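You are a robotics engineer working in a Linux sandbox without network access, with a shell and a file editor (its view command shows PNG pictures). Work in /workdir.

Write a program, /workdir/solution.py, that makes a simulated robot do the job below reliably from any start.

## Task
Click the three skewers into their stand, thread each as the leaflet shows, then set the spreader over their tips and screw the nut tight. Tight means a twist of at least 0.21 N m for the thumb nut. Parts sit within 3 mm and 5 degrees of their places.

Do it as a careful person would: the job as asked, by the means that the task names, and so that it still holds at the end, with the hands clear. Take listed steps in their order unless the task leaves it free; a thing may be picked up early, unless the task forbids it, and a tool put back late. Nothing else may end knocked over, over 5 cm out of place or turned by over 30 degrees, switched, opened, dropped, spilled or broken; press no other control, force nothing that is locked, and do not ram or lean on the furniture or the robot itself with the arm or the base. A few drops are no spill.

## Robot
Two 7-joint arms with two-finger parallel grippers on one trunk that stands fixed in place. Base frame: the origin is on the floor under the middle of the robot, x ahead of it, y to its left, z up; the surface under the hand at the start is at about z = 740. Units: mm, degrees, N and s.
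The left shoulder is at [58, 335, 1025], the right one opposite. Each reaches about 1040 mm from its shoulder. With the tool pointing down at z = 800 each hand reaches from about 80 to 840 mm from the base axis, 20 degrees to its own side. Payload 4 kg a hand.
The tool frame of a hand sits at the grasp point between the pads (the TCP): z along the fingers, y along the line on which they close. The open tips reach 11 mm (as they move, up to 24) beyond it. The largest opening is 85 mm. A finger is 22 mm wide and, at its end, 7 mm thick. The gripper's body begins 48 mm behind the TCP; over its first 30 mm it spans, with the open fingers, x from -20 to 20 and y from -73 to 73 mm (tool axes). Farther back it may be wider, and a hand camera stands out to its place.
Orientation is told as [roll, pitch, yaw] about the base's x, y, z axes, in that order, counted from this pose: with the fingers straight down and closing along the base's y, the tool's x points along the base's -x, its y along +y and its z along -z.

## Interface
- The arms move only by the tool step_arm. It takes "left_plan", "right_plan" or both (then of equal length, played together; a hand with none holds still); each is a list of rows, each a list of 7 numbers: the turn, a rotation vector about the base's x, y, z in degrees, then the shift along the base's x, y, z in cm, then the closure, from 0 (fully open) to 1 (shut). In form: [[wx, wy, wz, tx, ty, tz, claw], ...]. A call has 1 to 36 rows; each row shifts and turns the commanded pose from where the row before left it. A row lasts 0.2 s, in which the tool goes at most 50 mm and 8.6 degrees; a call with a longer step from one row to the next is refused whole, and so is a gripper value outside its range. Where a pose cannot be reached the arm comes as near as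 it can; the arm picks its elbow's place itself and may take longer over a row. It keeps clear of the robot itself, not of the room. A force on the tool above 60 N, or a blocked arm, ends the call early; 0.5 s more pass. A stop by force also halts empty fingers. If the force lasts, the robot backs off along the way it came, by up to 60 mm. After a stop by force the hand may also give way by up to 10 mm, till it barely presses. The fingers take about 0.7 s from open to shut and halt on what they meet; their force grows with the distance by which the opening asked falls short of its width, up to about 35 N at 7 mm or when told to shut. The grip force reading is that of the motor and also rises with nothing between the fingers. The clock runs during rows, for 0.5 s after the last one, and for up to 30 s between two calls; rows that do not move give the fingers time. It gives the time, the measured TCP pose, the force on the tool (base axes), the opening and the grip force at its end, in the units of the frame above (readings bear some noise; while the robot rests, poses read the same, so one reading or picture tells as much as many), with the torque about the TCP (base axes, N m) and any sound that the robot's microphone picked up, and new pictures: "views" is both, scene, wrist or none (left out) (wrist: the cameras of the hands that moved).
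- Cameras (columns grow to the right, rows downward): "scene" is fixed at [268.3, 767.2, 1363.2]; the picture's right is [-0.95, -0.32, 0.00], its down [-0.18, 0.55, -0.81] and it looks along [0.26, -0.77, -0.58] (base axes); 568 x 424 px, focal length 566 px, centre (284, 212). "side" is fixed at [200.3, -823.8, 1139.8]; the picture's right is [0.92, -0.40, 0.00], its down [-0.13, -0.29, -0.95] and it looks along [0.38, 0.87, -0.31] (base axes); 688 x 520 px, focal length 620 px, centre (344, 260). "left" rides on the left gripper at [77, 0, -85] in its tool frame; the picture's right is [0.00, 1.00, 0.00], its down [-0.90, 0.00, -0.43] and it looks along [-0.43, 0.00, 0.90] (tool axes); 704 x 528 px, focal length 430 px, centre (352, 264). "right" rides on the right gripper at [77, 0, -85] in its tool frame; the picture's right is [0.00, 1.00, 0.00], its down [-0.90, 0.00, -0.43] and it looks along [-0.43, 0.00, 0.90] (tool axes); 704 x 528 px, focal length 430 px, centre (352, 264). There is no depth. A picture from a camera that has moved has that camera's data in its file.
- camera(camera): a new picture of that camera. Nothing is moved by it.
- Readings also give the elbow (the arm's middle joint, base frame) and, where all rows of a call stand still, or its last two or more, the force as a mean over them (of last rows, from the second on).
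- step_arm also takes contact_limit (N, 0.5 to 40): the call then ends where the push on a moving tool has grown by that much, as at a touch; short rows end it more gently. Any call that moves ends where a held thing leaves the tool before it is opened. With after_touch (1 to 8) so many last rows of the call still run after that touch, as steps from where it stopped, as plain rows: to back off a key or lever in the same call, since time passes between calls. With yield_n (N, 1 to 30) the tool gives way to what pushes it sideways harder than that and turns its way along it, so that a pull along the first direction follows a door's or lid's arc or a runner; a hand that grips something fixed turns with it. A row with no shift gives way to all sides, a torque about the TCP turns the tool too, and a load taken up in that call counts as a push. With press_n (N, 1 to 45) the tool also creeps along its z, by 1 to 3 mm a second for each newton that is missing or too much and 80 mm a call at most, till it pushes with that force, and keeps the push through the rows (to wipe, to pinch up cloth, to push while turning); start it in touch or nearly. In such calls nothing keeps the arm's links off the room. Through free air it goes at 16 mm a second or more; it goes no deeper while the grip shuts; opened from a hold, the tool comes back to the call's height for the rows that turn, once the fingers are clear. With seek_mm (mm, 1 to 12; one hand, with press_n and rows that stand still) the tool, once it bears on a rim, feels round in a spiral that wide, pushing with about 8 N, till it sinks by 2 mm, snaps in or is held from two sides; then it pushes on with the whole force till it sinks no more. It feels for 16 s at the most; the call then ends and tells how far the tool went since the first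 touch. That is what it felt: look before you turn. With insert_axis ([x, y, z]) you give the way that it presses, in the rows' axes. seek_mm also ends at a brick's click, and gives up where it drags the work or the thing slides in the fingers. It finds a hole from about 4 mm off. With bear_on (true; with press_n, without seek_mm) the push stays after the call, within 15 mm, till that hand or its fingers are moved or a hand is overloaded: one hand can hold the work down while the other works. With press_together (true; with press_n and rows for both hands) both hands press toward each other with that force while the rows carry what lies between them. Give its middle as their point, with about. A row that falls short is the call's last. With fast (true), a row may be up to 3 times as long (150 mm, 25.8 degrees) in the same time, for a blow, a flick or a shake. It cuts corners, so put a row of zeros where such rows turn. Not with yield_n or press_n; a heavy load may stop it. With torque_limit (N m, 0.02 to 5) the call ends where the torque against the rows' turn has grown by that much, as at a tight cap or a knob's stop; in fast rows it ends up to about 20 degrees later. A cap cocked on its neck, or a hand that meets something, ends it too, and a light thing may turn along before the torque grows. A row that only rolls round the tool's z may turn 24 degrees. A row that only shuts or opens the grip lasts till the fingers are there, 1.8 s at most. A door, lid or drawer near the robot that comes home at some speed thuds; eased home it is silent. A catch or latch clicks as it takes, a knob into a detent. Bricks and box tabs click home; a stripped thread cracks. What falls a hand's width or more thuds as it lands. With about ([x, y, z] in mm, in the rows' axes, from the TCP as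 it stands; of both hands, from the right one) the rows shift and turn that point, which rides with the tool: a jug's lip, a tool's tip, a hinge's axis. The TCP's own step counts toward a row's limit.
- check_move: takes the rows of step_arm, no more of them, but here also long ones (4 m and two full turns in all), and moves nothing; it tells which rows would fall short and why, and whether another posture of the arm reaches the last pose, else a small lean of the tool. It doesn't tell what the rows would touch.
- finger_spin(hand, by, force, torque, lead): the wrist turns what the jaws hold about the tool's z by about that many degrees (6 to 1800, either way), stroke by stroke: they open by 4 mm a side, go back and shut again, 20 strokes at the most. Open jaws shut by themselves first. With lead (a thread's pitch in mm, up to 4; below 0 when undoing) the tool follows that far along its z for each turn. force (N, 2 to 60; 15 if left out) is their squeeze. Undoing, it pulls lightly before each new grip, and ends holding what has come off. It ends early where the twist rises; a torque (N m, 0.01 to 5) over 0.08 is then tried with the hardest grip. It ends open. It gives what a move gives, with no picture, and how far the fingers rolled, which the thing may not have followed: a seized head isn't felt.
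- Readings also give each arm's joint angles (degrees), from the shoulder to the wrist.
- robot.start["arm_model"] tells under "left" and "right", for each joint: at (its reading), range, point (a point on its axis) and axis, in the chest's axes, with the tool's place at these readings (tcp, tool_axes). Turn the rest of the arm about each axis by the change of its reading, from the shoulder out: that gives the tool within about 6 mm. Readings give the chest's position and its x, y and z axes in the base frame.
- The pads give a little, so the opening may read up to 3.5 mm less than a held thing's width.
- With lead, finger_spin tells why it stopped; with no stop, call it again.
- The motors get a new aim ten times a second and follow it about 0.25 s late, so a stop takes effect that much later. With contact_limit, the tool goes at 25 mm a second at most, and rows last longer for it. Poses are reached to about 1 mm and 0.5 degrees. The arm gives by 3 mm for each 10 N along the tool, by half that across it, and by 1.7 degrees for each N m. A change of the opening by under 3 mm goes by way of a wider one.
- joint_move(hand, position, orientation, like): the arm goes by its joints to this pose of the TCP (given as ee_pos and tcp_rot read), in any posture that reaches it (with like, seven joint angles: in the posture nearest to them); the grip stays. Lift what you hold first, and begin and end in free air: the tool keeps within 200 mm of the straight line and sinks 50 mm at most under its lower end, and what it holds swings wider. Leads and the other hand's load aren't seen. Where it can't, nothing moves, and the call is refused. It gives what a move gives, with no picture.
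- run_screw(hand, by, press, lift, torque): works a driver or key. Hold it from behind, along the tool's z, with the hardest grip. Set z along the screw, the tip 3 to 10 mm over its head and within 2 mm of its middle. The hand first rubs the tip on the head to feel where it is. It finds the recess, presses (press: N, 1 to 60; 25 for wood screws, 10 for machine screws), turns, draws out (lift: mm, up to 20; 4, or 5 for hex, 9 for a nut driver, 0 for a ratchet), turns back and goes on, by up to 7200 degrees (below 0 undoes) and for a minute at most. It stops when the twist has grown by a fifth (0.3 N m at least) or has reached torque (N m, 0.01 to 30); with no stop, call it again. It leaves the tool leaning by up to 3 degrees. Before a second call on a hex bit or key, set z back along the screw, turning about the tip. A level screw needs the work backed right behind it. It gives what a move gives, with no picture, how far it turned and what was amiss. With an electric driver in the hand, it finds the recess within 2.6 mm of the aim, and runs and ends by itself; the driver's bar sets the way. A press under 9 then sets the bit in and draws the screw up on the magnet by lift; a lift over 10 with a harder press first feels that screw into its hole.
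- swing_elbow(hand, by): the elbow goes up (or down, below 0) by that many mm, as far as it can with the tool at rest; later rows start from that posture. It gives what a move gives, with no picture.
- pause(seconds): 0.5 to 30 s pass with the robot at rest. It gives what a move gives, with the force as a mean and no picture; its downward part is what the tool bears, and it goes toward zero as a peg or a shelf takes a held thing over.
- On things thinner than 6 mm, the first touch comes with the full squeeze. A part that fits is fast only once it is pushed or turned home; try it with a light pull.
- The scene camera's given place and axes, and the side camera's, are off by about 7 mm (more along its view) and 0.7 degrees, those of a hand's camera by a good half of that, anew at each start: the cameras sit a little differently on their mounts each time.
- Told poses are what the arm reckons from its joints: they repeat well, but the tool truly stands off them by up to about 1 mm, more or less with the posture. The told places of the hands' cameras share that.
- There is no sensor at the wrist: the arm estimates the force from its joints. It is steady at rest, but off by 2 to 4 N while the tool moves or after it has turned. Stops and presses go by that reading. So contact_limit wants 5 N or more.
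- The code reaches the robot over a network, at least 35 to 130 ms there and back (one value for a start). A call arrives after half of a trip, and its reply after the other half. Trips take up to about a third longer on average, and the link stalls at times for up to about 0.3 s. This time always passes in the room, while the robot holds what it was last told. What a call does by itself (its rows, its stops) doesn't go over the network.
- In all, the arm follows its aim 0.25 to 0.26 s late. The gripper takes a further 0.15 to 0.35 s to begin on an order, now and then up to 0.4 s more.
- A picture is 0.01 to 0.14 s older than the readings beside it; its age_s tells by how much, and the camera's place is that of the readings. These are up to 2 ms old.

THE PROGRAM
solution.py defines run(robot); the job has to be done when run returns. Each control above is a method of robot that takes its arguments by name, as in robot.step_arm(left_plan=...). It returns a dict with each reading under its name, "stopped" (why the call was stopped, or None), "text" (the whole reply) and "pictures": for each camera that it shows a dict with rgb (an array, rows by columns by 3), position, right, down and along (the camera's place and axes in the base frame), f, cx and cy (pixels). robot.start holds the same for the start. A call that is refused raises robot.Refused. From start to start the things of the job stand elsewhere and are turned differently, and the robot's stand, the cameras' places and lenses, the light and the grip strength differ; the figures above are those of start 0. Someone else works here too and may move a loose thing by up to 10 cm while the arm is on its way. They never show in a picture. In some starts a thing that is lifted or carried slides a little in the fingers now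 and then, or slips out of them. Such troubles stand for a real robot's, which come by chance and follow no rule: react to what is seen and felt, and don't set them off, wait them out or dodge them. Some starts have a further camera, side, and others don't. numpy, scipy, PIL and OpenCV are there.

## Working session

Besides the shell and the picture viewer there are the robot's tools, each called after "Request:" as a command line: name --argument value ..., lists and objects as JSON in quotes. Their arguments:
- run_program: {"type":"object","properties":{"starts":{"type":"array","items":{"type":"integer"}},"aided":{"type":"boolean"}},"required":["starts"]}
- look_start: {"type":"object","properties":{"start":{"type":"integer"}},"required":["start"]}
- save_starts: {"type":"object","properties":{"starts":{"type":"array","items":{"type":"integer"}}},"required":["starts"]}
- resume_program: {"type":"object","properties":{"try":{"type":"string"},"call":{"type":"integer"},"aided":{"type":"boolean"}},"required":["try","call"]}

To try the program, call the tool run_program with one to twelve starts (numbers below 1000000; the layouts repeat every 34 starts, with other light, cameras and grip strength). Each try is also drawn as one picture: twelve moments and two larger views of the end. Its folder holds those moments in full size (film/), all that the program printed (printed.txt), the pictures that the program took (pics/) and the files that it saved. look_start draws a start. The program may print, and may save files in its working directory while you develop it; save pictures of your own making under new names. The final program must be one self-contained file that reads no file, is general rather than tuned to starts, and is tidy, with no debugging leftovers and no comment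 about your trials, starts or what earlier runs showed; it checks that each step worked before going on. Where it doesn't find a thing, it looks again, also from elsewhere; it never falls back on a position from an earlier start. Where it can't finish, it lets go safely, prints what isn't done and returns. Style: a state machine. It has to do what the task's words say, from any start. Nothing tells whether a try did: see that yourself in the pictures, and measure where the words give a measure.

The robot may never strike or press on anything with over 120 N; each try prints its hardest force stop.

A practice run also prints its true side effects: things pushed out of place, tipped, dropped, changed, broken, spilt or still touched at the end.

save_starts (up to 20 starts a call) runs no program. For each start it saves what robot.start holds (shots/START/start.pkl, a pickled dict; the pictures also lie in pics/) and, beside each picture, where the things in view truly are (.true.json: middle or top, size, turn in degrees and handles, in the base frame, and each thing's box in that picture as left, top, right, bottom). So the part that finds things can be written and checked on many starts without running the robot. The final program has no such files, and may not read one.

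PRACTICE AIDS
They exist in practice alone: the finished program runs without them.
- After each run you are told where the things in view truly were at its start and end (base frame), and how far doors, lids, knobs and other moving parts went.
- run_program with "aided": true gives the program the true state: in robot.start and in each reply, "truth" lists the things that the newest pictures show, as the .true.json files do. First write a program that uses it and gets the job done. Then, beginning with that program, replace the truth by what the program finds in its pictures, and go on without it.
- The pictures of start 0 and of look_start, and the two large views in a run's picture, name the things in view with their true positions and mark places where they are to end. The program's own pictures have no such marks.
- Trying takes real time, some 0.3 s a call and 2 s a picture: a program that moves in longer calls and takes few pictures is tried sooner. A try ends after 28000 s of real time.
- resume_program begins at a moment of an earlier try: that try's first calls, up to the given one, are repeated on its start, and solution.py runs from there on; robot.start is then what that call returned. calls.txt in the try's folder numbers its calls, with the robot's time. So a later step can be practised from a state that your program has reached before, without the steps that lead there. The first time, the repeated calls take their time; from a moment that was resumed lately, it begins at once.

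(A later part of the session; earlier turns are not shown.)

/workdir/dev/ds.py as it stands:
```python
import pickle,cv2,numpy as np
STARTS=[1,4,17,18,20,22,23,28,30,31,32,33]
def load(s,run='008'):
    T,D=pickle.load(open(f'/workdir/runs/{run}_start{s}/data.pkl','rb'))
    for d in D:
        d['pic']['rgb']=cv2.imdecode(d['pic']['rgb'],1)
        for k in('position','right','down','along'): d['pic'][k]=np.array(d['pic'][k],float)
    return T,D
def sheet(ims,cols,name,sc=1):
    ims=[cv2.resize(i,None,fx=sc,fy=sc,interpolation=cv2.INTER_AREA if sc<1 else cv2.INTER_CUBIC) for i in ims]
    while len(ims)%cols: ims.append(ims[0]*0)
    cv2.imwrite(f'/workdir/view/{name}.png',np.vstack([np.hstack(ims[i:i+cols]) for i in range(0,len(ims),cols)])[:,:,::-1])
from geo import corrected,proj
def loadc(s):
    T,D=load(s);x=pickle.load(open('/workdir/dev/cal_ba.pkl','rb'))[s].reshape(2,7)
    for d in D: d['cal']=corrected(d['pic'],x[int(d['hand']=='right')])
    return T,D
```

```bash
cd /workdir && cat src/p4.py src/p5.py
```

```text
# ---------------------------------------------------------------- planning

UPPER_ARM, FOREARM, HAND, REACH = 421.0, 315.0, 309.0, 728.0
ALOFT = TABLE + STUD_TOP + 15    # hands and their loads travel above this
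OPEN = 85.0
RELEASE = 10.0    # how much wider than a part the fingers go to let go of it


def wrist_offset(side, tool):
    """From the shoulder to the wrist."""
    return tool.p - HAND * tool.axis - [58, 335 * SIDES[side], 1025]


def strain(side, tool):
    """How hard a pose is on an arm: 0 is easy, and 1 the most that is asked of it."""
    offset = wrist_offset(side, tool)
    span, hinge = np.linalg.norm(offset), unit(np.cross(UP, offset))
    dip = np.arccos(np.clip((span ** 2 + FOREARM ** 2 - UPPER_ARM ** 2) / (2 * span * FOREARM), -1, 1))
    forearm = turn(hinge * np.degrees(dip)) @ unit(offset)
    bend = angle_between(forearm, tool.axis)
    droop = 90 - angle_between(np.cross(hinge, forearm), tool.axis)
    twist = angle_between(swing(forearm, tool.axis) @ hinge, -tool.R[:, 1])
    roll = angle_between(np.cross(forearm, tool.axis), -tool.R[:, 1]) * min(bend / 30, 1)
    return max(0, (span - 640) / (REACH - 640), (330 - span) / 80, (bend - 85) / 25, (30 - droop) / 50,
               (twist - 50) / 70, (roll - 90) / 70)


def effort(side, *tools):
    worst = max(strain(side, tool) for tool in tools)
    return 2.5 * worst ** 2 if worst <= 1 else np.inf


def within_reach(side, tool):
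    """The pose, drawn level toward the shoulder as far as the arm's length demands."""
    offset = wrist_offset(side, tool)
    room = np.sqrt(REACH ** 2 - offset[2] ** 2) / np.hypot(*offset[:2])
    return tool + at_height(offset, 0) * min(room - 1, 0)


@functools.cache
def hand_points(opening):
    """Points all over the hand, in the tool frame: fingers, palm, knuckles, body and camera."""
    boxes = finger_boxes(opening) + [
        ((-20, 20), (-37, 37), (-78, -48)), ((-14, 14), (-69, 69), (-95, -56)), ((-45, 45), (-45, 45), (-150, -78)),
        ((-58, -45), (-30, 30), (-112, -78)), ((45, 100), (-45, 45), (-112, -80))]
    points = []
    for box in boxes:
        ticks = [np.linspace(a, b, int(abs(b - a) / 8) + 2) for a, b in box]
        lattice = np.array(list(itertools.product(*ticks)))
        points.append(lattice[(lattice[..., None] == box).any((1, 2))])
    return np.vstack(points)


class Relief:
    """Heights of all that a hand has to keep off, with a tight margin and with a roomy one."""

    def __init__(self, scene, but=None):
        heights = scene.terrain.heights
        for vertices in scene.solids(but):
            hull = cv2.convexHull(np.int32(np.column_stack(cells(vertices)[::-1])))
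            top = float(vertices[:, 2].max() - TABLE)
            heights = np.maximum(heights, cv2.fillConvexPoly(np.zeros_like(heights), hull, top))
        self.tight = np.maximum(cv2.dilate(heights, disc(1.6)), cv2.dilate((heights + 4) * (heights > 112), disc(4.6)))
        self.roomy = cv2.dilate(self.tight, disc(4.6))

    def lift(self, points, roomy=False):
        """How far the points have to rise to be clear."""
        return float((TABLE + (self.roomy if roomy else self.tight)[cells(points)] - points[:, 2]).max())


@functools.cache
def holds(kind):
    """Ways to take a part, cheapest first, as (cost, the tool's pose in the part's frame)."""
    if kind is SHRIMP:
        headings = {heading: abs(wrap(heading - 90, 180)) ** 0.5 / 2.5 for heading in range(0, 360, 15)}
    else:
        headings = dict.fromkeys(range(0, 360, 90 if kind.period == 90 else 15), 0)
    tip, ways = fingertip(kind.width), []
    for (rank, bite), tilt in itertools.product(enumerate(kind.bites), range(-60, 61, 10)):
        down = attitude(0, tilt).T @ -UP
        anchor = np.array([np.clip(10 * down[0], -5, 5), 0, tip - 6])
        lowest = 7 * abs(down[0]) + (tip - 4) * down[2] + 4
        middle = anchor + down * (lowest - bite - anchor @ down)
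        for heading, cost in headings.items():
            R = attitude(heading, tilt)
            ways.append((cost + rank + ((tilt - 15) / 30) ** 2, Frame(R, -R @ middle)))
    return sorted(ways, key=lambda way: way[0])


def stances(thing):
    """The poses that describe a part equally well and whose z could end upward."""
    pose, flip = thing.pose, Frame(turn([0, 180, 0]), np.zeros(3))
    if not thing.kind.period:
        pose = Frame(swing(UP, pose.axis) @ turn(UP * azimuth(pose.axis) * (pose.lean > 5)), pose.p)
    if thing.kind not in LAYERS:
        return [pose]
    return [stance for stance in (pose, pose @ flip) if stance.axis[2] > -0.3]


@dataclass
class Plan:
    cost: float = np.inf
    tool: Frame = None
    side: str = None
    opening: float = None
    thing: Thing = None
    hold: Frame = None


def best_opening(kind, tool, relief):
    """The cost and the opening with which the fingers come down best on both sides of a part."""
    if relief.lift(tool(hand_points(kind.width))) > 1:
        return np.inf, None
    options = [(np.inf, None)]
    for cost, play in ((0, 26), (0.2, 18), (0.7, 12), (1.6, 7)):
        points = tool(hand_points(kind.width + play))
        if relief.lift(points) <= 1:
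            options.append((cost + np.clip(relief.lift(points, roomy=True) - 1, 0, 3) / 3, kind.width + play))
    return min(options)


def plan_grasp(thing, relief, way_there, way_on):
    """The best grasp of a part, given the costs way_there(side, tool) and way_on(side, hold)."""
    best = Plan()
    for (base, hold), stance in itertools.product(holds(thing.kind), stances(thing)):
        tool = stance @ hold
        if base > best.cost or tool.axis[2] > -0.4:
            continue
        squeeze, opening = best_opening(thing.kind, tool, relief)
        for side in SIDES:
            cost = base + squeeze + way_there(side, tool)
            if cost < best.cost:
                cost += effort(side, tool, tool + UP * 40)
            if cost < best.cost:
                cost += way_on(side, hold)
            if cost < best.cost:
                best = Plan(cost, tool, side, opening, thing, hold)
    return best


def plan_placing(side, kind, hold, seat, leeway, relief, heading=0.0, inertia=0.0):
    """The best pose in which to let go of a held part: on its seat, or up to leeway above it."""
    best = Plan()
    for yaw in range(0, 360, 120 if kind is SPREADER else 15):
        tool = seat @ upright(np.zeros(3), yaw) @ hold
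        askew = abs(wrap(yaw, kind.period)) if kind.period else 0
        cost = (askew > 0) + askew / 180 + inertia * abs(wrap(tool.yaw - heading)) / 90
        if cost > best.cost:
            continue
        drop = max(0, *(relief.lift(tool(hand_points(kind.width + play))) - 1 for play in (0, RELEASE)))
        if drop <= leeway:
            tool += UP * drop
            cost += drop / 80 + effort(side, tool, tool + UP * (leeway - drop + 30))
            best = Plan(cost, tool) if cost < best.cost else best
    return best


def free_spots(scene, relief, kind):
    """A few level places with room round them, on which a part can be set down."""
    uneven = cv2.morphologyEx(relief.tight, cv2.MORPH_GRADIENT, disc(3)) > 0
    room = ndimage.distance_transform_edt(~(uneven | scene.terrain.foreign | (relief.tight > BOARD))) * CELL
    score, spots = np.minimum(room, 90) - np.linalg.norm(GRID - [560, 0, TABLE], axis=2) / 12, []
    score[(GRID[..., 0] < 350) | (room < abs(kind.shape[:, :2]).max() + 14)] = -np.inf
    while len(spots) < 5 and score.max() > -np.inf:
        cell = np.unravel_index(score.argmax(), score.shape)
        spots.append(upright(GRID[cell] + UP * (scene.terrain.ground[cell] + kind.height / 2)))
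        score[within(GRID[cell], 130)] = -np.inf
    return spots


def plan_vantage(side, point, bearing, obstacles):
    """A pose from which a hand's camera sees a point from the side, looking about along a bearing."""
    best = Plan()
    for heading, slant in itertools.product(np.arange(-30, -111, -5) * SIDES[side], (55, 45)):
        R = attitude(heading, slant + 15)
        tool = Frame(R, point - 310 * attitude(heading, slant)[:, 2] - R @ [77, 0, -85])
        in_line = sum(abs(np.cross(toward(heading), obstacle - point)[2]) < 16 for obstacle in obstacles)
        cost = effort(side, tool) + (wrap(heading - bearing, 180) / 25) ** 2 + 2 * in_line + (55 - slant) / 20
        best = Plan(cost, tool) if cost < best.cost else best
    return best


# ---------------------------------------------------------------- the arms

class Setback(Exception):
    """A step did not work."""


class Arm:
    """One arm with its gripper and its camera."""

    def __init__(self, robot, side):
        self.robot, self.side = robot, side
        self.note(robot.start)
        self.aim = self.tool
        self.asked_opening = min(self.opening, OPEN)
        self.load, self.hold = None, None    # the kind of part held, and the tool's pose in its frame
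        picture = robot.start["pictures"][side]
        axes = Rotation.from_matrix(np.column_stack([picture[key] for key in ("right", "down", "along")]))
        self.camera = Camera(self.tool.inverse() @ Frame(axes.as_matrix(), picture["position"]))

    def note(self, reply):
        self.reply = reply
        turned = Rotation.from_euler("xyz", reply[self.side + "_tcp_rot"], degrees=True).as_matrix()
        self.tool = Frame(turned @ np.diag([-1.0, 1.0, -1.0]), reply[self.side + "_ee_pos"])
        self.opening = reply[self.side + "_opening"]

    @property
    def held(self):
        return Thing(self.load, self.tool @ self.hold.inverse())

    def grips(self, kind):
        return 0.7 * kind.width < self.opening < kind.width + 5

    def heard(self, sound):
        return sound in str(self.reply.get("heard"))

    def play(self, steps, **options):
        """Runs rows of turns and shifts. Tells whether the call was stopped."""
        rows = [[*map(float, step), float(1 - self.asked_opening / OPEN)] for step in steps]
        self.note(self.robot.step_arm(**{self.side + "_plan": rows}, **options))
        if self.reply["stopped"] or "press_n" in options:
            self.aim = self.tool
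        if self.load and not self.grips(self.load):
            name, self.load = self.load.name, None
            raise Setback(f"the {name} left the fingers")
        return bool(self.reply["stopped"])

    def rest(self, rows=3, **options):
        self.play(np.zeros((rows, 6)), **options)

    def set_opening(self, opening):
        self.asked_opening = opening
        self.rest(1)

    def let_go(self):
        width, self.load = self.load.width, None
        self.set_opening(max(width, self.opening) + RELEASE)

    def look(self):
        self.rest(views="wrist")
        self.aim = self.tool
        return View(self.reply["pictures"][self.side], self.camera, self.tool, self.opening)

    def coordinates(self, tool, twist=0.0):
        """Place, tilt and heading of a pose, the heading wound to about this twist of the wrist."""
        tilt = swing(-UP, tool.axis)
        expected = azimuth(wrist_offset(self.side, tool)) + twist
        return np.r_[tool.p, rotvec_of(tilt), expected + wrap(azimuth(tilt.T @ tool.R[:, 0]) - expected)]

    def steps_to(self, goals, stride):
        roll, bend, spin = self.reply[self.side + "_joint angles"][4:]
        twist = -SIDES[self.side] * (spin + roll * np.cos(np.radians(bend)))
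        stations = [self.coordinates(self.aim, twist)] + [self.coordinates(goal) for goal in goals]
        poses = [self.aim]
        for a, b in zip(stations, stations[1:]):
            turning = np.linalg.norm((b - a)[3:6]) + abs(b[6] - a[6])
            count = int(max(np.linalg.norm((b - a)[:3]) / stride, turning / 8) + 0.999)
            poses += [within_reach(self.side, Frame(turn(c[3:6]) @ attitude(c[6], 0), c[:3]))
                      for c in np.linspace(a, b, count + 1)[1:]]
        self.aim = poses[-1]
        return [np.r_[rotvec_of(b.R @ a.R.T), (b.p - a.p) / 10] for a, b in zip(poses, poses[1:])]

    def move(self, *goals, stride=38):
        """Goes through free air by way of these poses."""
        steps = self.steps_to(goals, stride)
        for first in range(0, len(steps), 36):
            if self.play(steps[first:first + 36]):
                raise Setback(f"the {self.side} arm was stopped: {self.reply['stopped']}")
        miss = self.aim.inverse() @ self.tool
        if np.linalg.norm(miss.p) > 8 or np.linalg.norm(rotvec_of(miss.R)) > 4:
            self.aim = self.tool
            raise Setback(f"the {self.side} arm fell short")

    def lower(self, goal):
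        """Goes slowly to a pose and stops at a touch. Gives the distance that was left."""
        self.play(self.steps_to([goal], 5)[:36], contact_limit=8)
        return self.tool.p[2] - goal.p[2]

    def feel_in(self):
        """Presses down lightly and feels round for a hole."""
        self.rest(5, press_n=10, seek_mm=4, insert_axis=[0, 0, -1])

    def aloft(self, tool):
        """The pose at the height at which hand and load just pass over everything."""
        lowest = tool(hand_points(0))[:, 2].min()
        if self.load:
            slip = 25 if self.load is SKEWER else 0
            lowest = min(lowest, (tool @ self.hold.inverse())(self.load.shape)[:, 2].min() - slip)
        return tool + UP * (ALOFT - lowest)

    def raised(self, tool):
        return max(tool, self.aloft(tool), key=lambda pose: pose.p[2])

    def travel(self, goal):
        self.move(self.raised(self.aim), self.raised(goal), goal)

    def park(self):
        home = Frame(attitude(0, 0), [400, 420 * SIDES[self.side], 1030])
        if apart(home.p, self.aim.p) > 10:
            self.travel(home)
```

```bash
cd /workdir && cat src/p6.py; cat dev/devtail.py
```

```text
# ---------------------------------------------------------------- the job

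# Rounds of looking over the table: the cameras' places ahead, and to each hand's own side.
ROUNDS = (((340, 510, 680), 210), ((380, 560, 720), 50), ((330, 520, 710), 430))
MOST_SETBACKS = 30
TWIST = 0.3    # N m, asked of the nut
PITCH = 1.25


class Job:
    """The state machine. Each state is a method that returns the next one."""

    def __init__(self, robot):
        self.robot = robot
        self.arms = {side: Arm(robot, side) for side in SIDES}
        self.arm = self.arms["left"]
        self.scene = self.grasp = self.placing = self.overview = None
        self.rounds = self.setbacks = 0
        self.visits = collections.Counter()    # how often each state was entered for the present step
        self.tried = []    # the grasps made for the present step

    def run(self):
        state = self.survey
        while state:
            self.visits[state] += 1
            try:
                state = state() if self.visits[state] <= 25 and self.setbacks <= MOST_SETBACKS else self.give_up()
            except (Setback, self.robot.Refused) as trouble:
                print(f"Setback: {trouble}.")
                self.setbacks += 1
                self.arm.aim = self.arm.tool
                state = self.recover

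    # ---- helpers

    @property
    def step(self):
        return STEPS[len(self.scene.done)]

    @property
    def seat(self):
        return self.scene.stand @ self.step.seat

    @property
    def other_arm(self):
        return next(arm for arm in self.arms.values() if arm is not self.arm)

    def use(self, side):
        """Makes one arm the working one and gets the other out of its way."""
        self.arm = self.arms[side]
        self.other_arm.park()
        return self.arm

    def look_round(self):
        """Each hand's views of the table, from other places each time."""
        ahead, aside = ROUNDS[self.rounds % len(ROUNDS)]
        self.rounds += 1
        views, R = {side: [] for side in SIDES}, attitude(0, 25)
        for side, x in itertools.product(SIDES, ahead):
            arm = self.use(side)
            arm.asked_opening = OPEN
            arm.travel(Frame(R, [x, aside * SIDES[side] - 20, 1180] - R @ arm.camera.mount.p))
            views[side].append(arm.look())
        return views

    def look_from_side(self, point, bearing):
        """The other hand's view of a point over the stand."""
        rods = [rod for rod in self.scene.stand([[0, 0, 0], *SOCKETS]) if apart(rod, point) > 20]
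        vantage = plan_vantage(self.other_arm.side, point, bearing, rods)
        if not vantage.tool:
            raise Setback("there is no side view of the stand")
        self.other_arm.asked_opening = OPEN
        self.other_arm.travel(vantage.tool)
        return self.other_arm.look()

    def plan_fitting(self, side, hold, relief, heading=0.0, inertia=0.0):
        """Where the tool puts a part so held on the stand."""
        kind, seat = self.step.kind, self.seat
        if kind is NUT and (hold.lean > 2 or apart(hold.p, (0, 0)) > 2):
            return Plan()
        leeway = TABLE + SKEWER_TIP - 20 - seat.p[2] if kind in LAYERS else 4
        return plan_placing(side, kind, hold, seat, leeway, relief, heading, inertia)

    def plan_setting_down(self, side, hold, relief, spots):
        plans = (plan_placing(side, self.step.kind, hold, spot, 2, relief) for spot in spots)
        return min(plans, key=lambda plan: plan.cost, default=Plan())

    def plan_taking(self, things, inertia):
        """The best grasp of any of these parts, with an eye to fitting it afterwards."""
        scene, kind, known = self.scene, self.step.kind, {}
        relief = Relief(scene)
        spots = free_spots(scene, relief, kind)

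        def way_there(side, tool):
            repeats = sum((apart(tool.p, old.p) < 25) * (1 + 2 * (abs(wrap(tool.yaw - old.yaw, 180)) < 20))
                          for old in self.tried)
            change = abs(wrap(tool.yaw - self.arm.tool.yaw)) / 90 if side == self.arm.side else 1
            return repeats + inertia * change + max(0, -SIDES[side] * tool.p[1]) / 200

        def way_on(side, hold):
            key = side, round(hold.p[2], 1), round(hold.R[2, 0], 2), round(hold.yaw) % (kind.period or 1)
            if key not in known:
                known[key] = self.plan_fitting(side, hold, relief).cost
                if known[key] == np.inf and kind is not SKEWER:
                    known[key] = 6 + self.plan_setting_down(side, hold, relief, spots).cost
            return known[key]

        plans = (plan_grasp(thing, Relief(scene, but=thing), way_there, way_on) for thing in things)
        return min(plans, key=lambda plan: plan.cost, default=Plan())

    def wanted(self, near=None):
        """The loose parts that would do for the present step."""
        return [thing for thing in self.scene.things()
                if thing.kind is self.step.kind and (near is None or apart(thing.pose.p, near.pose.p) < 12)]

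    def step_done(self):
        self.scene.done.append(self.step)
        self.visits.clear()
        self.tried, self.rounds = [], 0
        return self.choose if len(self.scene.done) < len(STEPS) else self.finish

    # ---- states

    def survey(self):
        """Calibrates the hand cameras and finds the stand and all loose parts."""
        if self.rounds > len(ROUNDS):
            return self.give_up
        by_side = self.look_round()
        if not all([calibrate(self.arms[side].camera, views) for side, views in by_side.items()]):
            return self.survey
        views = sum(by_side.values(), [])
        stand = find_stand(views, [])
        if not stand:
            return self.survey
        self.scene = Scene(Terrain(views, stand.p), upright(at_height(stand.p, TABLE), stand.yaw))
        self.scene.review(views, within(stand.p, np.inf))
        return self.choose

    def search(self):
        """Looks over the whole table again."""
        if self.rounds >= 3 * len(ROUNDS):
            return self.give_up
        scene, views = self.scene, sum(self.look_round().values(), [])
        scene.terrain.foreign &= Terrain(views, scene.stand.p).foreign
        scene.track_stand(min(views, key=lambda view: apart(view.eye, scene.stand.p)))
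        scene.review(views, within(scene.stand.p, np.inf))
        return self.choose

    def choose(self):
        self.grasp = self.plan_taking(self.wanted(), 0.2)
        return self.approach if self.grasp.tool else self.search

    def approach(self):
        """Looks at the chosen part from above and aside; it may have been moved meanwhile."""
        arm, grasp = self.use(self.grasp.side), self.grasp
        asides = [arm.aloft(grasp.tool + way * grasp.tool.R[:, 1]) for way in (-60, 60)]
        arm.asked_opening = OPEN
        arm.travel(min(asides, key=lambda tool: strain(arm.side, tool)))
        self.overview = arm.look()
        self.scene.review([self.overview], within(grasp.thing.pose.p, 150))
        return self.close_in if self.wanted(near=grasp.thing) else self.choose

    def close_in(self):
        """Measures the part from just above it and settles the grasp."""
        arm, planned = self.arm, self.grasp
        thing = self.wanted(near=planned.thing)[0]
        arm.asked_opening = max(planned.opening, 60)
        arm.travel(planned.tool + UP * (thing.vertices[:, 2].max() - thing.pose.p[2] + 40))
        subject = thing if thing in self.scene.loose else self.scene.block
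        pose = measure([self.overview, arm.look()], subject, self.scene.terrain)
        if not pose:
            self.tried.append(planned.tool)
            raise Setback(f"the {subject.kind.name} is not where it was seen")
        subject.pose = pose
        self.grasp = self.plan_taking(self.wanted(near=thing), 1.5)
        if not self.grasp.tool:
            return self.choose
        turning = np.linalg.norm(rotvec_of(self.grasp.tool.R @ planned.tool.R.T))
        return self.take if self.grasp.side == arm.side and (turning < 35 or self.visits[self.close_in] > 3) else self.approach

    def take(self):
        arm, grasp, thing = self.arm, self.grasp, self.grasp.thing
        self.tried.append(grasp.tool)
        arm.asked_opening = grasp.opening
        arm.move(grasp.tool + UP * (thing.vertices[:, 2].max() - thing.pose.p[2] + 22))
        arm.rest()
        if arm.lower(grasp.tool) > 4:
            raise Setback(f"the fingers met something above the {thing.kind.name}")
        arm.set_opening(0)
        if not arm.grips(thing.kind):
            arm.set_opening(grasp.opening)
            raise Setback(f"the fingers missed the {thing.kind.name}")
        self.scene.remove(thing)
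        arm.load, arm.hold = thing.kind, grasp.hold
        arm.move(arm.aim + UP * 36, stride=12)
        return self.carry

    def carry(self):
        arm = self.arm
        heading, inertia = (-25 * SIDES[arm.side], 2) if arm.load is SKEWER else (arm.tool.yaw, 0.1)
        self.placing = self.plan_fitting(arm.side, arm.hold, Relief(self.scene), heading, inertia)
        if not self.placing.tool:
            return self.set_down
        arm.travel(arm.aloft(self.placing.tool))
        return self.align

    def align(self):
        """Measures the held part and the stand in one picture, and brings the one over the other."""
        arm, kind, view = self.arm, self.step.kind, self.arm.look()
        if kind is not SKEWER:
            pose = measure_held(view, arm.held)
            if not pose:
                return self.set_down
            arm.hold = pose.inverse() @ arm.tool
        view.hide(arm.held.vertices)
        if not self.scene.track_stand(view):
            raise Setback("the stand is not in sight")
        self.placing = self.plan_fitting(arm.side, arm.hold, Relief(self.scene), arm.tool.yaw, 5)
        if not self.placing.tool:
            return self.set_down
        arm.move(arm.aloft(self.placing.tool))
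        if apart(arm.tool.p, view.tool.p) > 8:
            return self.align
        return {SKEWER: self.click_in, SPREADER: self.set_spreader, NUT: self.start_nut}.get(kind, self.thread)

    def click_in(self):
        """Sets the skewer plumb over its socket, as the other hand sees it, and pushes it home."""
        arm = self.arm
        if arm.lower(self.placing.tool + UP * 75) > 5:
            raise Setback("the skewer met something above its socket")
        view = self.look_from_side(at_height(self.seat.p, TABLE + 90), azimuth(arm.tool.R[:, 1]))
        pose = measure_skewer(view, self.scene, arm.held.pose, arm.tool)
        if pose:
            arm.hold = pose.inverse() @ arm.tool
        home = upright(self.seat.p, arm.held.pose.yaw) @ arm.hold
        arm.move(home + UP * 60)
        arm.rest()
        arm.lower(home + UP * -12)
        if not arm.heard("snap"):
            arm.feel_in()
        if not arm.heard("snap"):
            raise Setback("the skewer did not click in")
        arm.let_go()
        return self.check

    def thread(self):
        arm = self.arm
        arm.rest()
        arm.lower(self.placing.tool)
        if arm.held.pose.p[2] > TABLE + SKEWER_TIP - 14:
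            raise Setback(f"the {arm.load.name} did not go onto its skewer")
        arm.let_go()
        return self.check

    def set_spreader(self):
        arm = self.arm
        arm.rest()
        if arm.lower(self.placing.tool + UP * -4) > 6.5:
            arm.feel_in()
        if arm.held.pose.p[2] > self.seat.p[2] + 3:
            raise Setback("the spreader did not go over the tips")
        arm.let_go()
        return self.check

    def start_nut(self):
        arm = self.arm
        arm.rest()
        arm.lower(self.placing.tool + UP * 4)
        if abs(arm.held.pose.p[2] - NUT.height / 2 - TABLE - STUD_TOP) > 6:
            raise Setback("the nut did not come to rest on the stud")
        arm.load = None
        return self.tighten

    def tighten(self):
        """Screws the nut on until it stands the asked twist without turning."""
        arm = self.arm
        arm.note(self.robot.finger_spin(hand=arm.side, by=1080, lead=PITCH, torque=TWIST))
        arm.aim, arm.asked_opening = arm.tool, arm.opening
        if "torque" in str(arm.reply["stopped"]) and abs(float(arm.reply["fingers rolled"])) < 15:
            return self.check
        return self.tighten if self.visits[self.tighten] % 8 else self.check

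    def check(self):
        """Looks whether the part sits in its place."""
        arm, kind = self.arm, self.step.kind
        arm.move(arm.raised(arm.aim + UP * 30))
        arm.asked_opening = OPEN
        view = arm.look()
        if kind is SKEWER:
            view = self.other_arm.look()
        if not is_seated(view, self.scene, self.step):
            raise Setback(f"the {kind.name} is not in its place")
        return self.step_done()

    def set_down(self):
        """Puts the held part upright on a free spot, to take it afresh."""
        arm, scene = self.arm, self.scene
        relief = Relief(scene)
        placing = self.plan_setting_down(arm.side, arm.hold, relief, free_spots(scene, relief, arm.load))
        if not placing.tool:
            raise Setback(f"there is no room to set the {arm.load.name} down")
        arm.travel(placing.tool + UP * 40)
        arm.lower(placing.tool)
        scene.loose.append(arm.held)
        arm.let_go()
        arm.move(arm.raised(arm.aim))
        return self.choose

    def recover(self):
        arm = self.arm
        arm.move(arm.raised(arm.aim), stride=20)
        if not self.scene:
            return self.survey
        if arm.load:
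            return self.carry if self.visits[self.recover] % 3 or arm.load is SKEWER else self.set_down
        return self.search

    def give_up(self):
        for action in (self.set_down, self.arm.park, self.other_arm.park)[not self.arm.load:]:
            with contextlib.suppress(Setback, self.robot.Refused):
                action()
        left = collections.Counter(step.kind.name for step in STEPS[len(self.scene.done) if self.scene else 0:])
        print("Not done:", ", ".join(f"{name} ({count})" for name, count in left.items()))

    def finish(self):
        self.arm.park()
        self.other_arm.park()
        print("The skewers are threaded, the spreader is on and the nut is tight.")


def run(robot):
    Job(robot).run()


# ======== development logging
import pickle, time, traceback
np.set_printoptions(precision=1, suppress=True, linewidth=200)
def _dev():
    global run, fit, best_fit
    LOG = open('log.txt', 'w'); REC = []; SNAP = {}
    def log(*a): print(*a, file=LOG, flush=True)
    def fr(f): return f'{f.p} yaw {f.yaw:.1f} lean {f.lean:.1f}' if f else None
    class Proxy:
        def __init__(s, r): s.r = r; s.start = r.start; s.Refused = r.Refused; s.keep('start', {}, r.start)
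        def keep(s, name, k, rep):
            c = dict(rep); c['pictures'] = {n: {a: b for a, b in p.items() if a != 'rgb'} for n, p in (rep.get('pictures') or {}).items()}
            REC.append((name, k, c))
        def __getattr__(s, name):
            def call(**k):
                try: rep = getattr(s.r, name)(**k)
                except s.r.Refused as e: log('   REFUSED', e); raise
                s.keep(name, k, rep)
                h = k.get('hand') or ('left' if 'left_plan' in k else 'right'); rows = k.get(h + '_plan', [])
                ex = {a: str(b)[:60] for a, b in rep.items() if b and not a.startswith(('left_', 'right_', 'chest', 'stopped in')) and 'joints allow' not in a and a not in ('time', 'text', 'pictures', 'truth')}
                if h + '_ee_pos' in rep:
                    log(f'   #{len(REC)-1} {rep["time"]} {h[0]} n{len(rows)}', *[f'{a}={b}' for a, b in k.items() if 'plan' not in a and a != 'hand'], rep[h + '_ee_pos'], 'F', rep[h + '_contact_force'], 'op', rep[h + '_opening'], 'j', np.int32(rep[h + '_joint angles'][4:]), ex or '')
                return rep
            return call
    depth = [0]; last = []
    def spy(f):
        def g(*a, **k):
            depth[0] += 1
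            try: r = f(*a, **k)
            finally: depth[0] -= 1
            if not depth[0]: last.append(r); del last[:-6]
            return r
        return g
    fit, best_fit = spy(fit), spy(best_fit)
    def tell(owner, name, before):
        f = owner[name] if isinstance(owner, dict) else getattr(owner, name)
        def g(*a, **k):
            last.clear(); b = before(*a); r = f(*a, **k)
            log(f'  {name}: from {b} ->', fr(r) if isinstance(r, Frame) else r, '| fits', *[f'({fr(x.pose)} s{x.support:.2f})' for x in last]); return r
        owner.__setitem__(name, g) if isinstance(owner, dict) else setattr(owner, name, g)
    G = globals()
    def truth(p):
        T = next((r['truth'] for _, _, r in REC[::-1] if r.get('truth')), [])
        return ' TRUE ' + ' '.join(f"{t['name'][:14]}{t['centre']}y{t.get('yaw')}t{t.get('tilt')}" for t in T if np.linalg.norm(np.array(t['centre']) - p) < 22) if T else ''
    tell(G, 'measure', lambda v, t, ter: f'{t.kind.name} {fr(t.pose)} s{t.support:.2f}' + truth(t.pose.p))
    tell(G, 'measure_held', lambda v, t: f'{t.kind.name} {fr(t.pose)}' + truth(t.pose.p))
    tell(G, 'measure_skewer', lambda v, s, p, *a: fr(p) + truth(p.p))
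    tell(G, 'is_seated', lambda v, s, st: fr(s.stand @ st.seat) + truth(s.stand(st.seat.p)))
    tell(Scene, 'track_stand', lambda s, v: fr(s.stand) + truth(s.stand.p + UP * 77))
    def state(name):
        f = getattr(Job, name)
        def g(self):
            sc = self.scene; n = len(sc.done) if sc else 0
            log(f'== {name} [{n} {STEPS[n].kind.name if n < 20 else ""}] cpu {time.process_time():.0f}')
            if name in ('approach', 'take'):
                p = self.grasp; log(f'  grasp {p.side} cost {p.cost:.2f} {fr(p.tool)} open {p.opening} thing {fr(p.thing.pose)} hold z {p.hold.p[2]:.1f}')
            if name in ('align', 'thread', 'click_in', 'set_spreader', 'start_nut'): log(f'  placing cost {self.placing.cost:.2f} {fr(self.placing.tool)}')
            if sc:
                T = lambda x: x and (x.R, x.p)
                SNAP[len(REC) - 1, name] = dict(n=n, stand=T(sc.stand), side=self.arm.side, load=self.arm.load and self.arm.load.name, hold=T(self.arm.hold),
                    loose=[(t.kind.name, T(t.pose), t.support) for t in sc.loose], block=sc.block and T(sc.block.pose), holes=list(sc.full_holes),
                    cams={s: (T(a.camera.mount), a.camera.gain) for s, a in self.arms.items()})
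            try: r = f(self)
            except Setback as e: log('!! SETBACK', e); raise
            if name in ('survey', 'search') and self.scene:
                log('  stand', fr(self.scene.stand), *[f'{t.kind.name}{np.int32(t.pose.p)}{t.support:.2f}' for t in self.scene.things()])
            return r
        g.__name__ = name; setattr(Job, name, g)
    names = list(vars(Job)); [state(n) for n in names[names.index('survey'):] if not n.startswith('_')]
    inner = run
    def run(robot):
        try: inner(Proxy(robot))
        except Exception: log(traceback.format_exc()); print(traceback.format_exc()[-600:])
        finally: pickle.dump((REC, SNAP), open('rec.pkl', 'wb'))
_dev()
```

```bash
cd /workdir; ls dev; cat dev/rr.py dev/dset.py dev/tv.py dev/ed.py
```

```text
ba.py
ba0.pkl
cache
cal1.py
cal2.py
cal3.py
cal_ba.pkl
col.py
devtail.py
ds.py
dset.py
e1.py
e2.py
e3.py
e4.py
e5.py
e6.py
ed.py
geo.py
leaf.py
lib0.py
meas.py
mock.py
mont.py
p2_with_ba.py
pads.py
rr.py
sheet.py
sol.py
sol_.py
t1.py
t10.py
t11.py
t12.py
t13.py
t14.py
t15.py
t16.py
t2.py
t3.py
t4.py
t5.py
t6.py
t7.py
t8.py
t9.py
tilted.py
truths.py
tv.py
from tv import *
import glob,os,collections,sys
K={k.name:k for k in LAYERS+(NUT,SPREADER,BLOCK,SKEWER)}
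class Run:
    def __init__(s,name):
        s.dir=glob.glob(f'/workdir/runs/*_start{name}')[-1] if isinstance(name,int) else name
        s.name=s.dir.split('start')[-1];s.REC,s.SNAP=pickle.load(open(s.dir+'/rec.pkl','rb'))
        s.files=dict(zip(s.looks(),sorted([f for f in glob.glob(s.dir+'/pics/*.png') if '/000_' not in f],key=lambda f:int(f.split('/')[-1].split('_')[0]))))
        s.cams={h:Camera(Frame(*m),g) for h,(m,g) in next(iter(s.SNAP.values()))['cams'].items()} if s.SNAP else None
    def hand(s,i): k=s.REC[i][1];return k.get('hand') or ('left' if 'left_plan' in k else 'right')
    def view(s,i):
        r=s.REC[i][2];h=s.hand(i);p=dict(r['pictures'][h]);p['rgb']=cv2.imread(s.files[i])[:,:,::-1].copy()
        v=View(p,s.cams[h],toolof(r,h),r[h+'_opening']);v.i=i;v.truth=r.get('truth');v.tag=f'{s.name}#{i}';return v
    def looks(s,i=0,j=None): return [k for k in range(i+1,j or len(s.REC)) if s.REC[k][2]['pictures']]
    def at(s,state,kind=None):
        return [(i,sn) for (i,n),sn in s.SNAP.items() if n==state and (kind is None or sn['n']<20 and STEPS[sn['n']].kind is kind)]
    def snap(s,i): return [sn for (k,n),sn in s.SNAP.items() if k<i][-1]
    def terrain(s):
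        return Terrain([s.view(i) for i in s.looks()[:6]],Frame(*next(iter(s.SNAP.values()))['stand']).p)
    def scene(s,sn,terrain=None):
        sc=Scene(terrain,Frame(*sn['stand']));sc.done=STEPS[:sn['n']];sc.loose=[Thing(K[k],Frame(*p),u) for k,p,u in sn['loose']]
        sc.block=sn['block'] and Thing(BLOCK,Frame(*sn['block']));sc.full_holes=sn['holes'];return sc
def runs(pat='0*'):
    for d in sorted(glob.glob(f'/workdir/runs/{pat}_start*/rec.pkl')): yield Run(d[:-8])
def label(im,t): cv2.putText(im,t,(3,13),0,.45,(0,0,0),3);cv2.putText(im,t,(3,13),0,.45,(255,255,0),1);return im
from rr import *
def small(v,p,rad=42):
    "crop a view round p to save memory"
    u=v.project(p);n=int(rad*v.f/v.depth(p));x0,y0=np.maximum(np.int32(u)-n,0);x1,y1=np.int32(u)+n
    w=copy.copy(v);w.rgb,w.layers,w.free=[a[y0:y1,x0:x1].copy() for a in(v.rgb,v.layers,v.free)];w.centre=v.centre-[x0,y0];w.truth=None;return w
def collect(pat):
    out=[]
    for r in runs(pat):
        ter=r.terrain();keys=list(r.SNAP)
        for n,(i,name) in enumerate(keys):
            sn=r.SNAP[i,name]
            if name!='take' or STEPS[sn['n']].kind is SKEWER: continue
            k=STEPS[sn['n']].kind;lo=r.view(i);hi=r.view(r.looks(0,i)[-1]);tip=lo.tool([0,0,20])
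            p=min((Frame(*p) for kk,p,u in sn['loose'] if kk==k.name),key=lambda p:apart(p.p,tip))
            t0=min((Thing(k,Frame(*q),u) for kk,q,u in r.SNAP[keys[n-1]]['loose'] if kk==k.name),key=lambda t:apart(t.pose.p,p.p))
            near=lambda v,p:min([t for t in v.truth or [] if np.linalg.norm(t['centre']-p)<12],key=lambda t:np.linalg.norm(t['centre']-p),default=None)
            c=cells(p.p);w=(slice(c[0]-40,c[0]+40),slice(c[1]-40,c[1]+40))
            d=dict(tag=lo.tag,kind=k.name,pose=p,pose0=t0.pose,s0=t0.support,true=near(lo,p.p),hi=small(hi,p.p,80 if k is SPREADER else 42),lo=small(lo,p.p,80 if k is SPREADER else 42),ter=(w,ter.ground[w].copy(),ter.heights[w].copy()))
            if [x[1] for x in keys[n+1:n+3]]==['carry','align']:
                j=keys[n+2][0]+1;v=r.view(j);q=v.tool@Frame(*r.SNAP[keys[n+2]]['hold']).inverse()
                d.update(held=small(v,q.p,80 if k is SPREADER else 42),hpose=q,htrue=near(v,q.p),grip=toolof(r.REC[keys[n+1][0]-1][2],sn['side']))
            out.append(d)
    pickle.dump(out,open(f'cache/ds{pat}.pkl','wb'));return out
def dset(*pats): return [d for p in pats for d in pickle.load(open(f'/workdir/dev/cache/ds{p}.pkl','rb'))]
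class Ter:
    def __init__(s,d):
        s.ground,s.heights=np.zeros((2,*GRID.shape[:2]),np.float32);w,s.ground[d['ter'][0]],s.heights[d['ter'][0]]=d['ter']
def known(d):
    "true flat pose on the table and in the hand, or None"
    k=K[d['kind']];t=d['true']
    if k in LAYERS and (not t or t['tilt']): return None,None
    z=(t['foot_top_z'][0] if t else TABLE+d['ter'][1][40,40])+k.height/2
    yaw=d['pose'].yaw if not(t and k.period) else d['pose'].yaw+wrap(t['yaw']-d['pose'].yaw,k.period)
    p=fit([d['lo']],k.outline,upright(at_height(d['pose'].p,z),yaw),[3,3,.01,.01,.01,.01 if t else 3]).pose;q=None
    if 'held' in d:
        g=d['grip'].inverse()@p;g.p[1]=0;q=d['held'].tool@g;h=d['htrue']
        if h and k.period: q=Frame(turn(UP*wrap(h['yaw']-q.yaw,k.period))@q.R,q.p)
        if h and (abs(h['tilt']-q.lean)>1.6 or abs(h['centre'][2]-q.p[2])>1.8): q=None
    return p,q
if __name__=='__main__': print(len(collect(sys.argv[1])))
from sol import *
import sol,pickle,time
from ds import load,sheet,STARTS
np.set_printoptions(precision=2,suppress=True,linewidth=170)
def told(p):
    u,_,v=np.linalg.svd(np.stack([p['right'],p['down'],p['along']],1));return Frame(u@v,p['position'])
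def toolof(r,h): return Frame(Rotation.from_euler('xyz',r[h+'_tcp_rot'],degrees=True).as_matrix()@np.diag([-1.,1,-1]),r[h+'_ee_pos'])
def views(s,cal=True):
    T,D=load(s);cams={}
    for d in D:
        h=d['hand']
        if h not in cams: cams[h]=Camera(toolof(d['read'],h).inverse()@told(d['pic']))
    f=f'/workdir/dev/cache/cam{s}.pkl'
    import os
    if cal is True and os.path.exists(f): cams=pickle.load(open(f,'rb'));cal=False
    for d in D:
        h=d['hand'];d['view']=View(d['pic'],cams[h],toolof(d['read'],h),d['read'][h+'_opening'])
    if cal:
        for h in cams: assert calibrate(cams[h],[d['view'] for d in D if d['hand']==h and d['tag']=='survey'])
        for d in D: d['view'].develop()
        pickle.dump(cams,open(f,'wb'))
    return T,D,cams
def draw(v,outline,pose,k=1,im=None,col=(0,255,255)):
    if im is None: im=cv2.resize(v.rgb,None,fx=k,fy=k,interpolation=cv2.INTER_CUBIC)
    for P,_,cue in outline(pose.inverse()(v.eye)):
        for u in v.project(pose(P)):
            cv2.circle(im,tuple(np.int32(np.clip(((u+.5)*k-.5)*16,-1e6,1e6))),12,col,-1,cv2.LINE_AA,4)
    return im
def cropat(im,u,n):
    return cv2.getRectSubPix(im,(n,n),(float(round(u[0]))+.5*(n%2==0),float(round(u[1]))+.5*(n%2==0)))
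def tune(model,q,items,free=[3,3,3,.01,.01,5],reach=1.,n=5,least=.3):
    q=np.array(q,float)
    for it in range(n):
        H=np.eye(len(q))*3;g=np.zeros(len(q));E=[]
        for p,V in items:
            m=model(q);f=fit(V,m,p,free,(4,2,1.5,1,.6));E.append(np.r_[f.pose.p-p.p,wrap(f.pose.yaw-p.yaw),f.support])
            if f.support<least: continue
            J=[];Y=[];ms=[model(q+.02*np.eye(len(q))[i]) for i in range(len(q))]
            for v in V:
                e=f.pose.inverse()(v.eye);ps=[x(e) for x in ms]
                for j,(P,t,c) in enumerate(m(e)):
                    nn,o,st,sz=trace(v,f.pose(P),t@f.pose.R.T,c,reach);w=st.clip(0,1)/(1+(o/.6/reach)**2)*v.shows(f.pose(P))
                    J.append(np.column_stack([np.array([((x[j][0]-P)*(nn@f.pose.R)).sum(1)/.02 for x in ps]).T,nn,np.radians(np.cross(f.pose(P)-f.pose.p,nn))])*w[:,None]);Y.append(o*w)
            J=np.vstack(J);Y=np.concatenate(Y);A,B=J[:,:-6],J[:,-6:];Pj=B@np.linalg.inv(B.T@B+np.diag(1/np.square(free)))
            A=A-Pj@(B.T@A);H+=A.T@A;g+=A.T@Y
        q+=np.linalg.solve(H,g)
    print(len(items),q,'\n   ',np.mean(E,0),np.std(E,0),np.min(E,0)[-1]);return q
def sub(f,*pairs):
    f='/workdir/'+f;p=open(f).read()
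    for a,b in pairs:
        assert p.count(a)==1,(f,a,p.count(a));p=p.replace(a,b)
    open(f,'w').write(p)
def between(f,a,b,new):
    f='/workdir/'+f;p=open(f).read();i=p.index(a);j=p.index(b,i+1) if b else len(p)
    open(f,'w').write(p[:i]+new+p[j:])
```

```bash
cd /workdir && cat dev/mock.py; ls runs; ls runs/009_start179; cat runs/009_start179/printed.txt
```

```text
from tv import *
import sys,collections
class Mock:
    class Refused(Exception): pass
    def __init__(s,n):
        s.start=pickle.load(open(f'/workdir/shots/{n}/start.pkl','rb'));s.t={h:toolof(s.start,h) for h in SIDES};s.r=dict(s.start);s.time=0;s.calls=0;s.worst=0
    def step_arm(s,left_plan=None,right_plan=None,**k):
        h='left' if left_plan is not None else 'right';rows=left_plan or right_plan;assert 1<=len(rows)<=36
        for r in rows:
            assert np.linalg.norm(r[:3])<8.6 and np.linalg.norm(r[3:6])<5 and 0<=r[6]<=1,r
            s.t[h]=Frame(turn(r[:3])@s.t[h].R,s.t[h].p+10*np.array(r[3:6]))
            if s.calls>4: s.worst=max(s.worst,strain(h,s.t[h]))
        if 'contact_limit' in k and job.arm.load is NUT and apart(s.t[h].p,job.scene.stand.p)<5: s.t[h].p[2]=920
        s.time+=.2*len(rows)+.6;s.calls+=1
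        s.r=dict(s.r);s.r[h+'_ee_pos']=s.t[h].p;s.r[h+'_tcp_rot']=Rotation.from_matrix(s.t[h].R@np.diag([-1.,1,-1])).as_euler('xyz',degrees=True)
        s.r[h+'_joint angles']=[0]*7;s.r[h+'_opening']=85*(1-r[6]) if r[6]<1 else job.step.kind.width;s.r['heard']='snap';s.r['stopped']=None
        return s.r
    def finger_spin(s,**k): return dict(s.r,stopped='torque',**{'fingers rolled':'1.0'})
real=Scene.review
sol.measure=lambda v,t,ter:t.pose;sol.measure_held=lambda v,t:t.pose;sol.measure_skewer=lambda v,s,p,t:p;Scene.track_stand=lambda s,v:True;sol.is_seated=lambda *a:True
sol.calibrate=lambda *a:True
take=Job.take;al=Job.align
def t2(self):
    p=self.grasp;print(f'{p.thing.kind.name[:3]}{np.int32(p.thing.pose.p[:2])} {p.side[0]} c{p.cost:.1f} h{p.tool.yaw:.0f} t{p.tool.lean:.0f} o{p.opening-p.thing.kind.width:.0f}',end=' ');return take(self)
def a2(self):
    p=self.placing;print(f'> c{p.cost:.1f} h{p.tool.yaw:.0f} z{(p.tool@self.arm.hold.inverse()).p[2]:.0f}',end=' | '+'\n'*(len(self.scene.done)%3==2));return al(self)
if '-v' in sys.argv: Job.take=t2;Job.align=a2
for n in [int(a) for a in sys.argv[1:] if a.isdigit()] or STARTS:
    T,D,cams=views(n);m=Mock(n);job=Job(m);lr=job.look_round
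    def look_round():
        lr();return {h:[d['view'] for d in D if d['tag']=='survey' and d['hand']==h] for h in SIDES}
    job.look_round=look_round
    Scene.review=lambda s,v,a: real(s,v,a) if len(v)>1 and not s.done else None
    t0=time.time();job.run();print(n,'cpu %.0f time %.0f calls %d worst %.2f'%(time.time()-t0,m.time,m.calls,m.worst),job.scene.stand.p,job.scene.stand.yaw)
003_start0
004_start0
005_start0
006_start34
006_start68
007_start102
007_start136
007_start34
007_start68
008_start1
008_start17
008_start18
008_start20
008_start22
008_start23
008_start28
008_start30
008_start31
008_start32
008_start33
008_start4
009_start170
009_start171
009_start179
009_start188
009_start194
009_start198
009_start200
009_start202
calls.txt
film
film.png
log.txt
pics
printed.txt
rec.pkl
solution.py
Setback: the onion did not go onto its skewer.
Setback: the onion did not go onto its skewer.
Setback: the onion did not go onto its skewer.
Setback: the onion did not go onto its skewer.
Setback: the onion did not go onto its skewer.
Setback: the onion did not go onto its skewer.
Setback: the onion did not go onto its skewer.
Setback: the onion did not go onto its skewer.
Setback: the onion did not go onto its skewer.
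The skewers are threaded, the spreader is on and the nut is tight.
```

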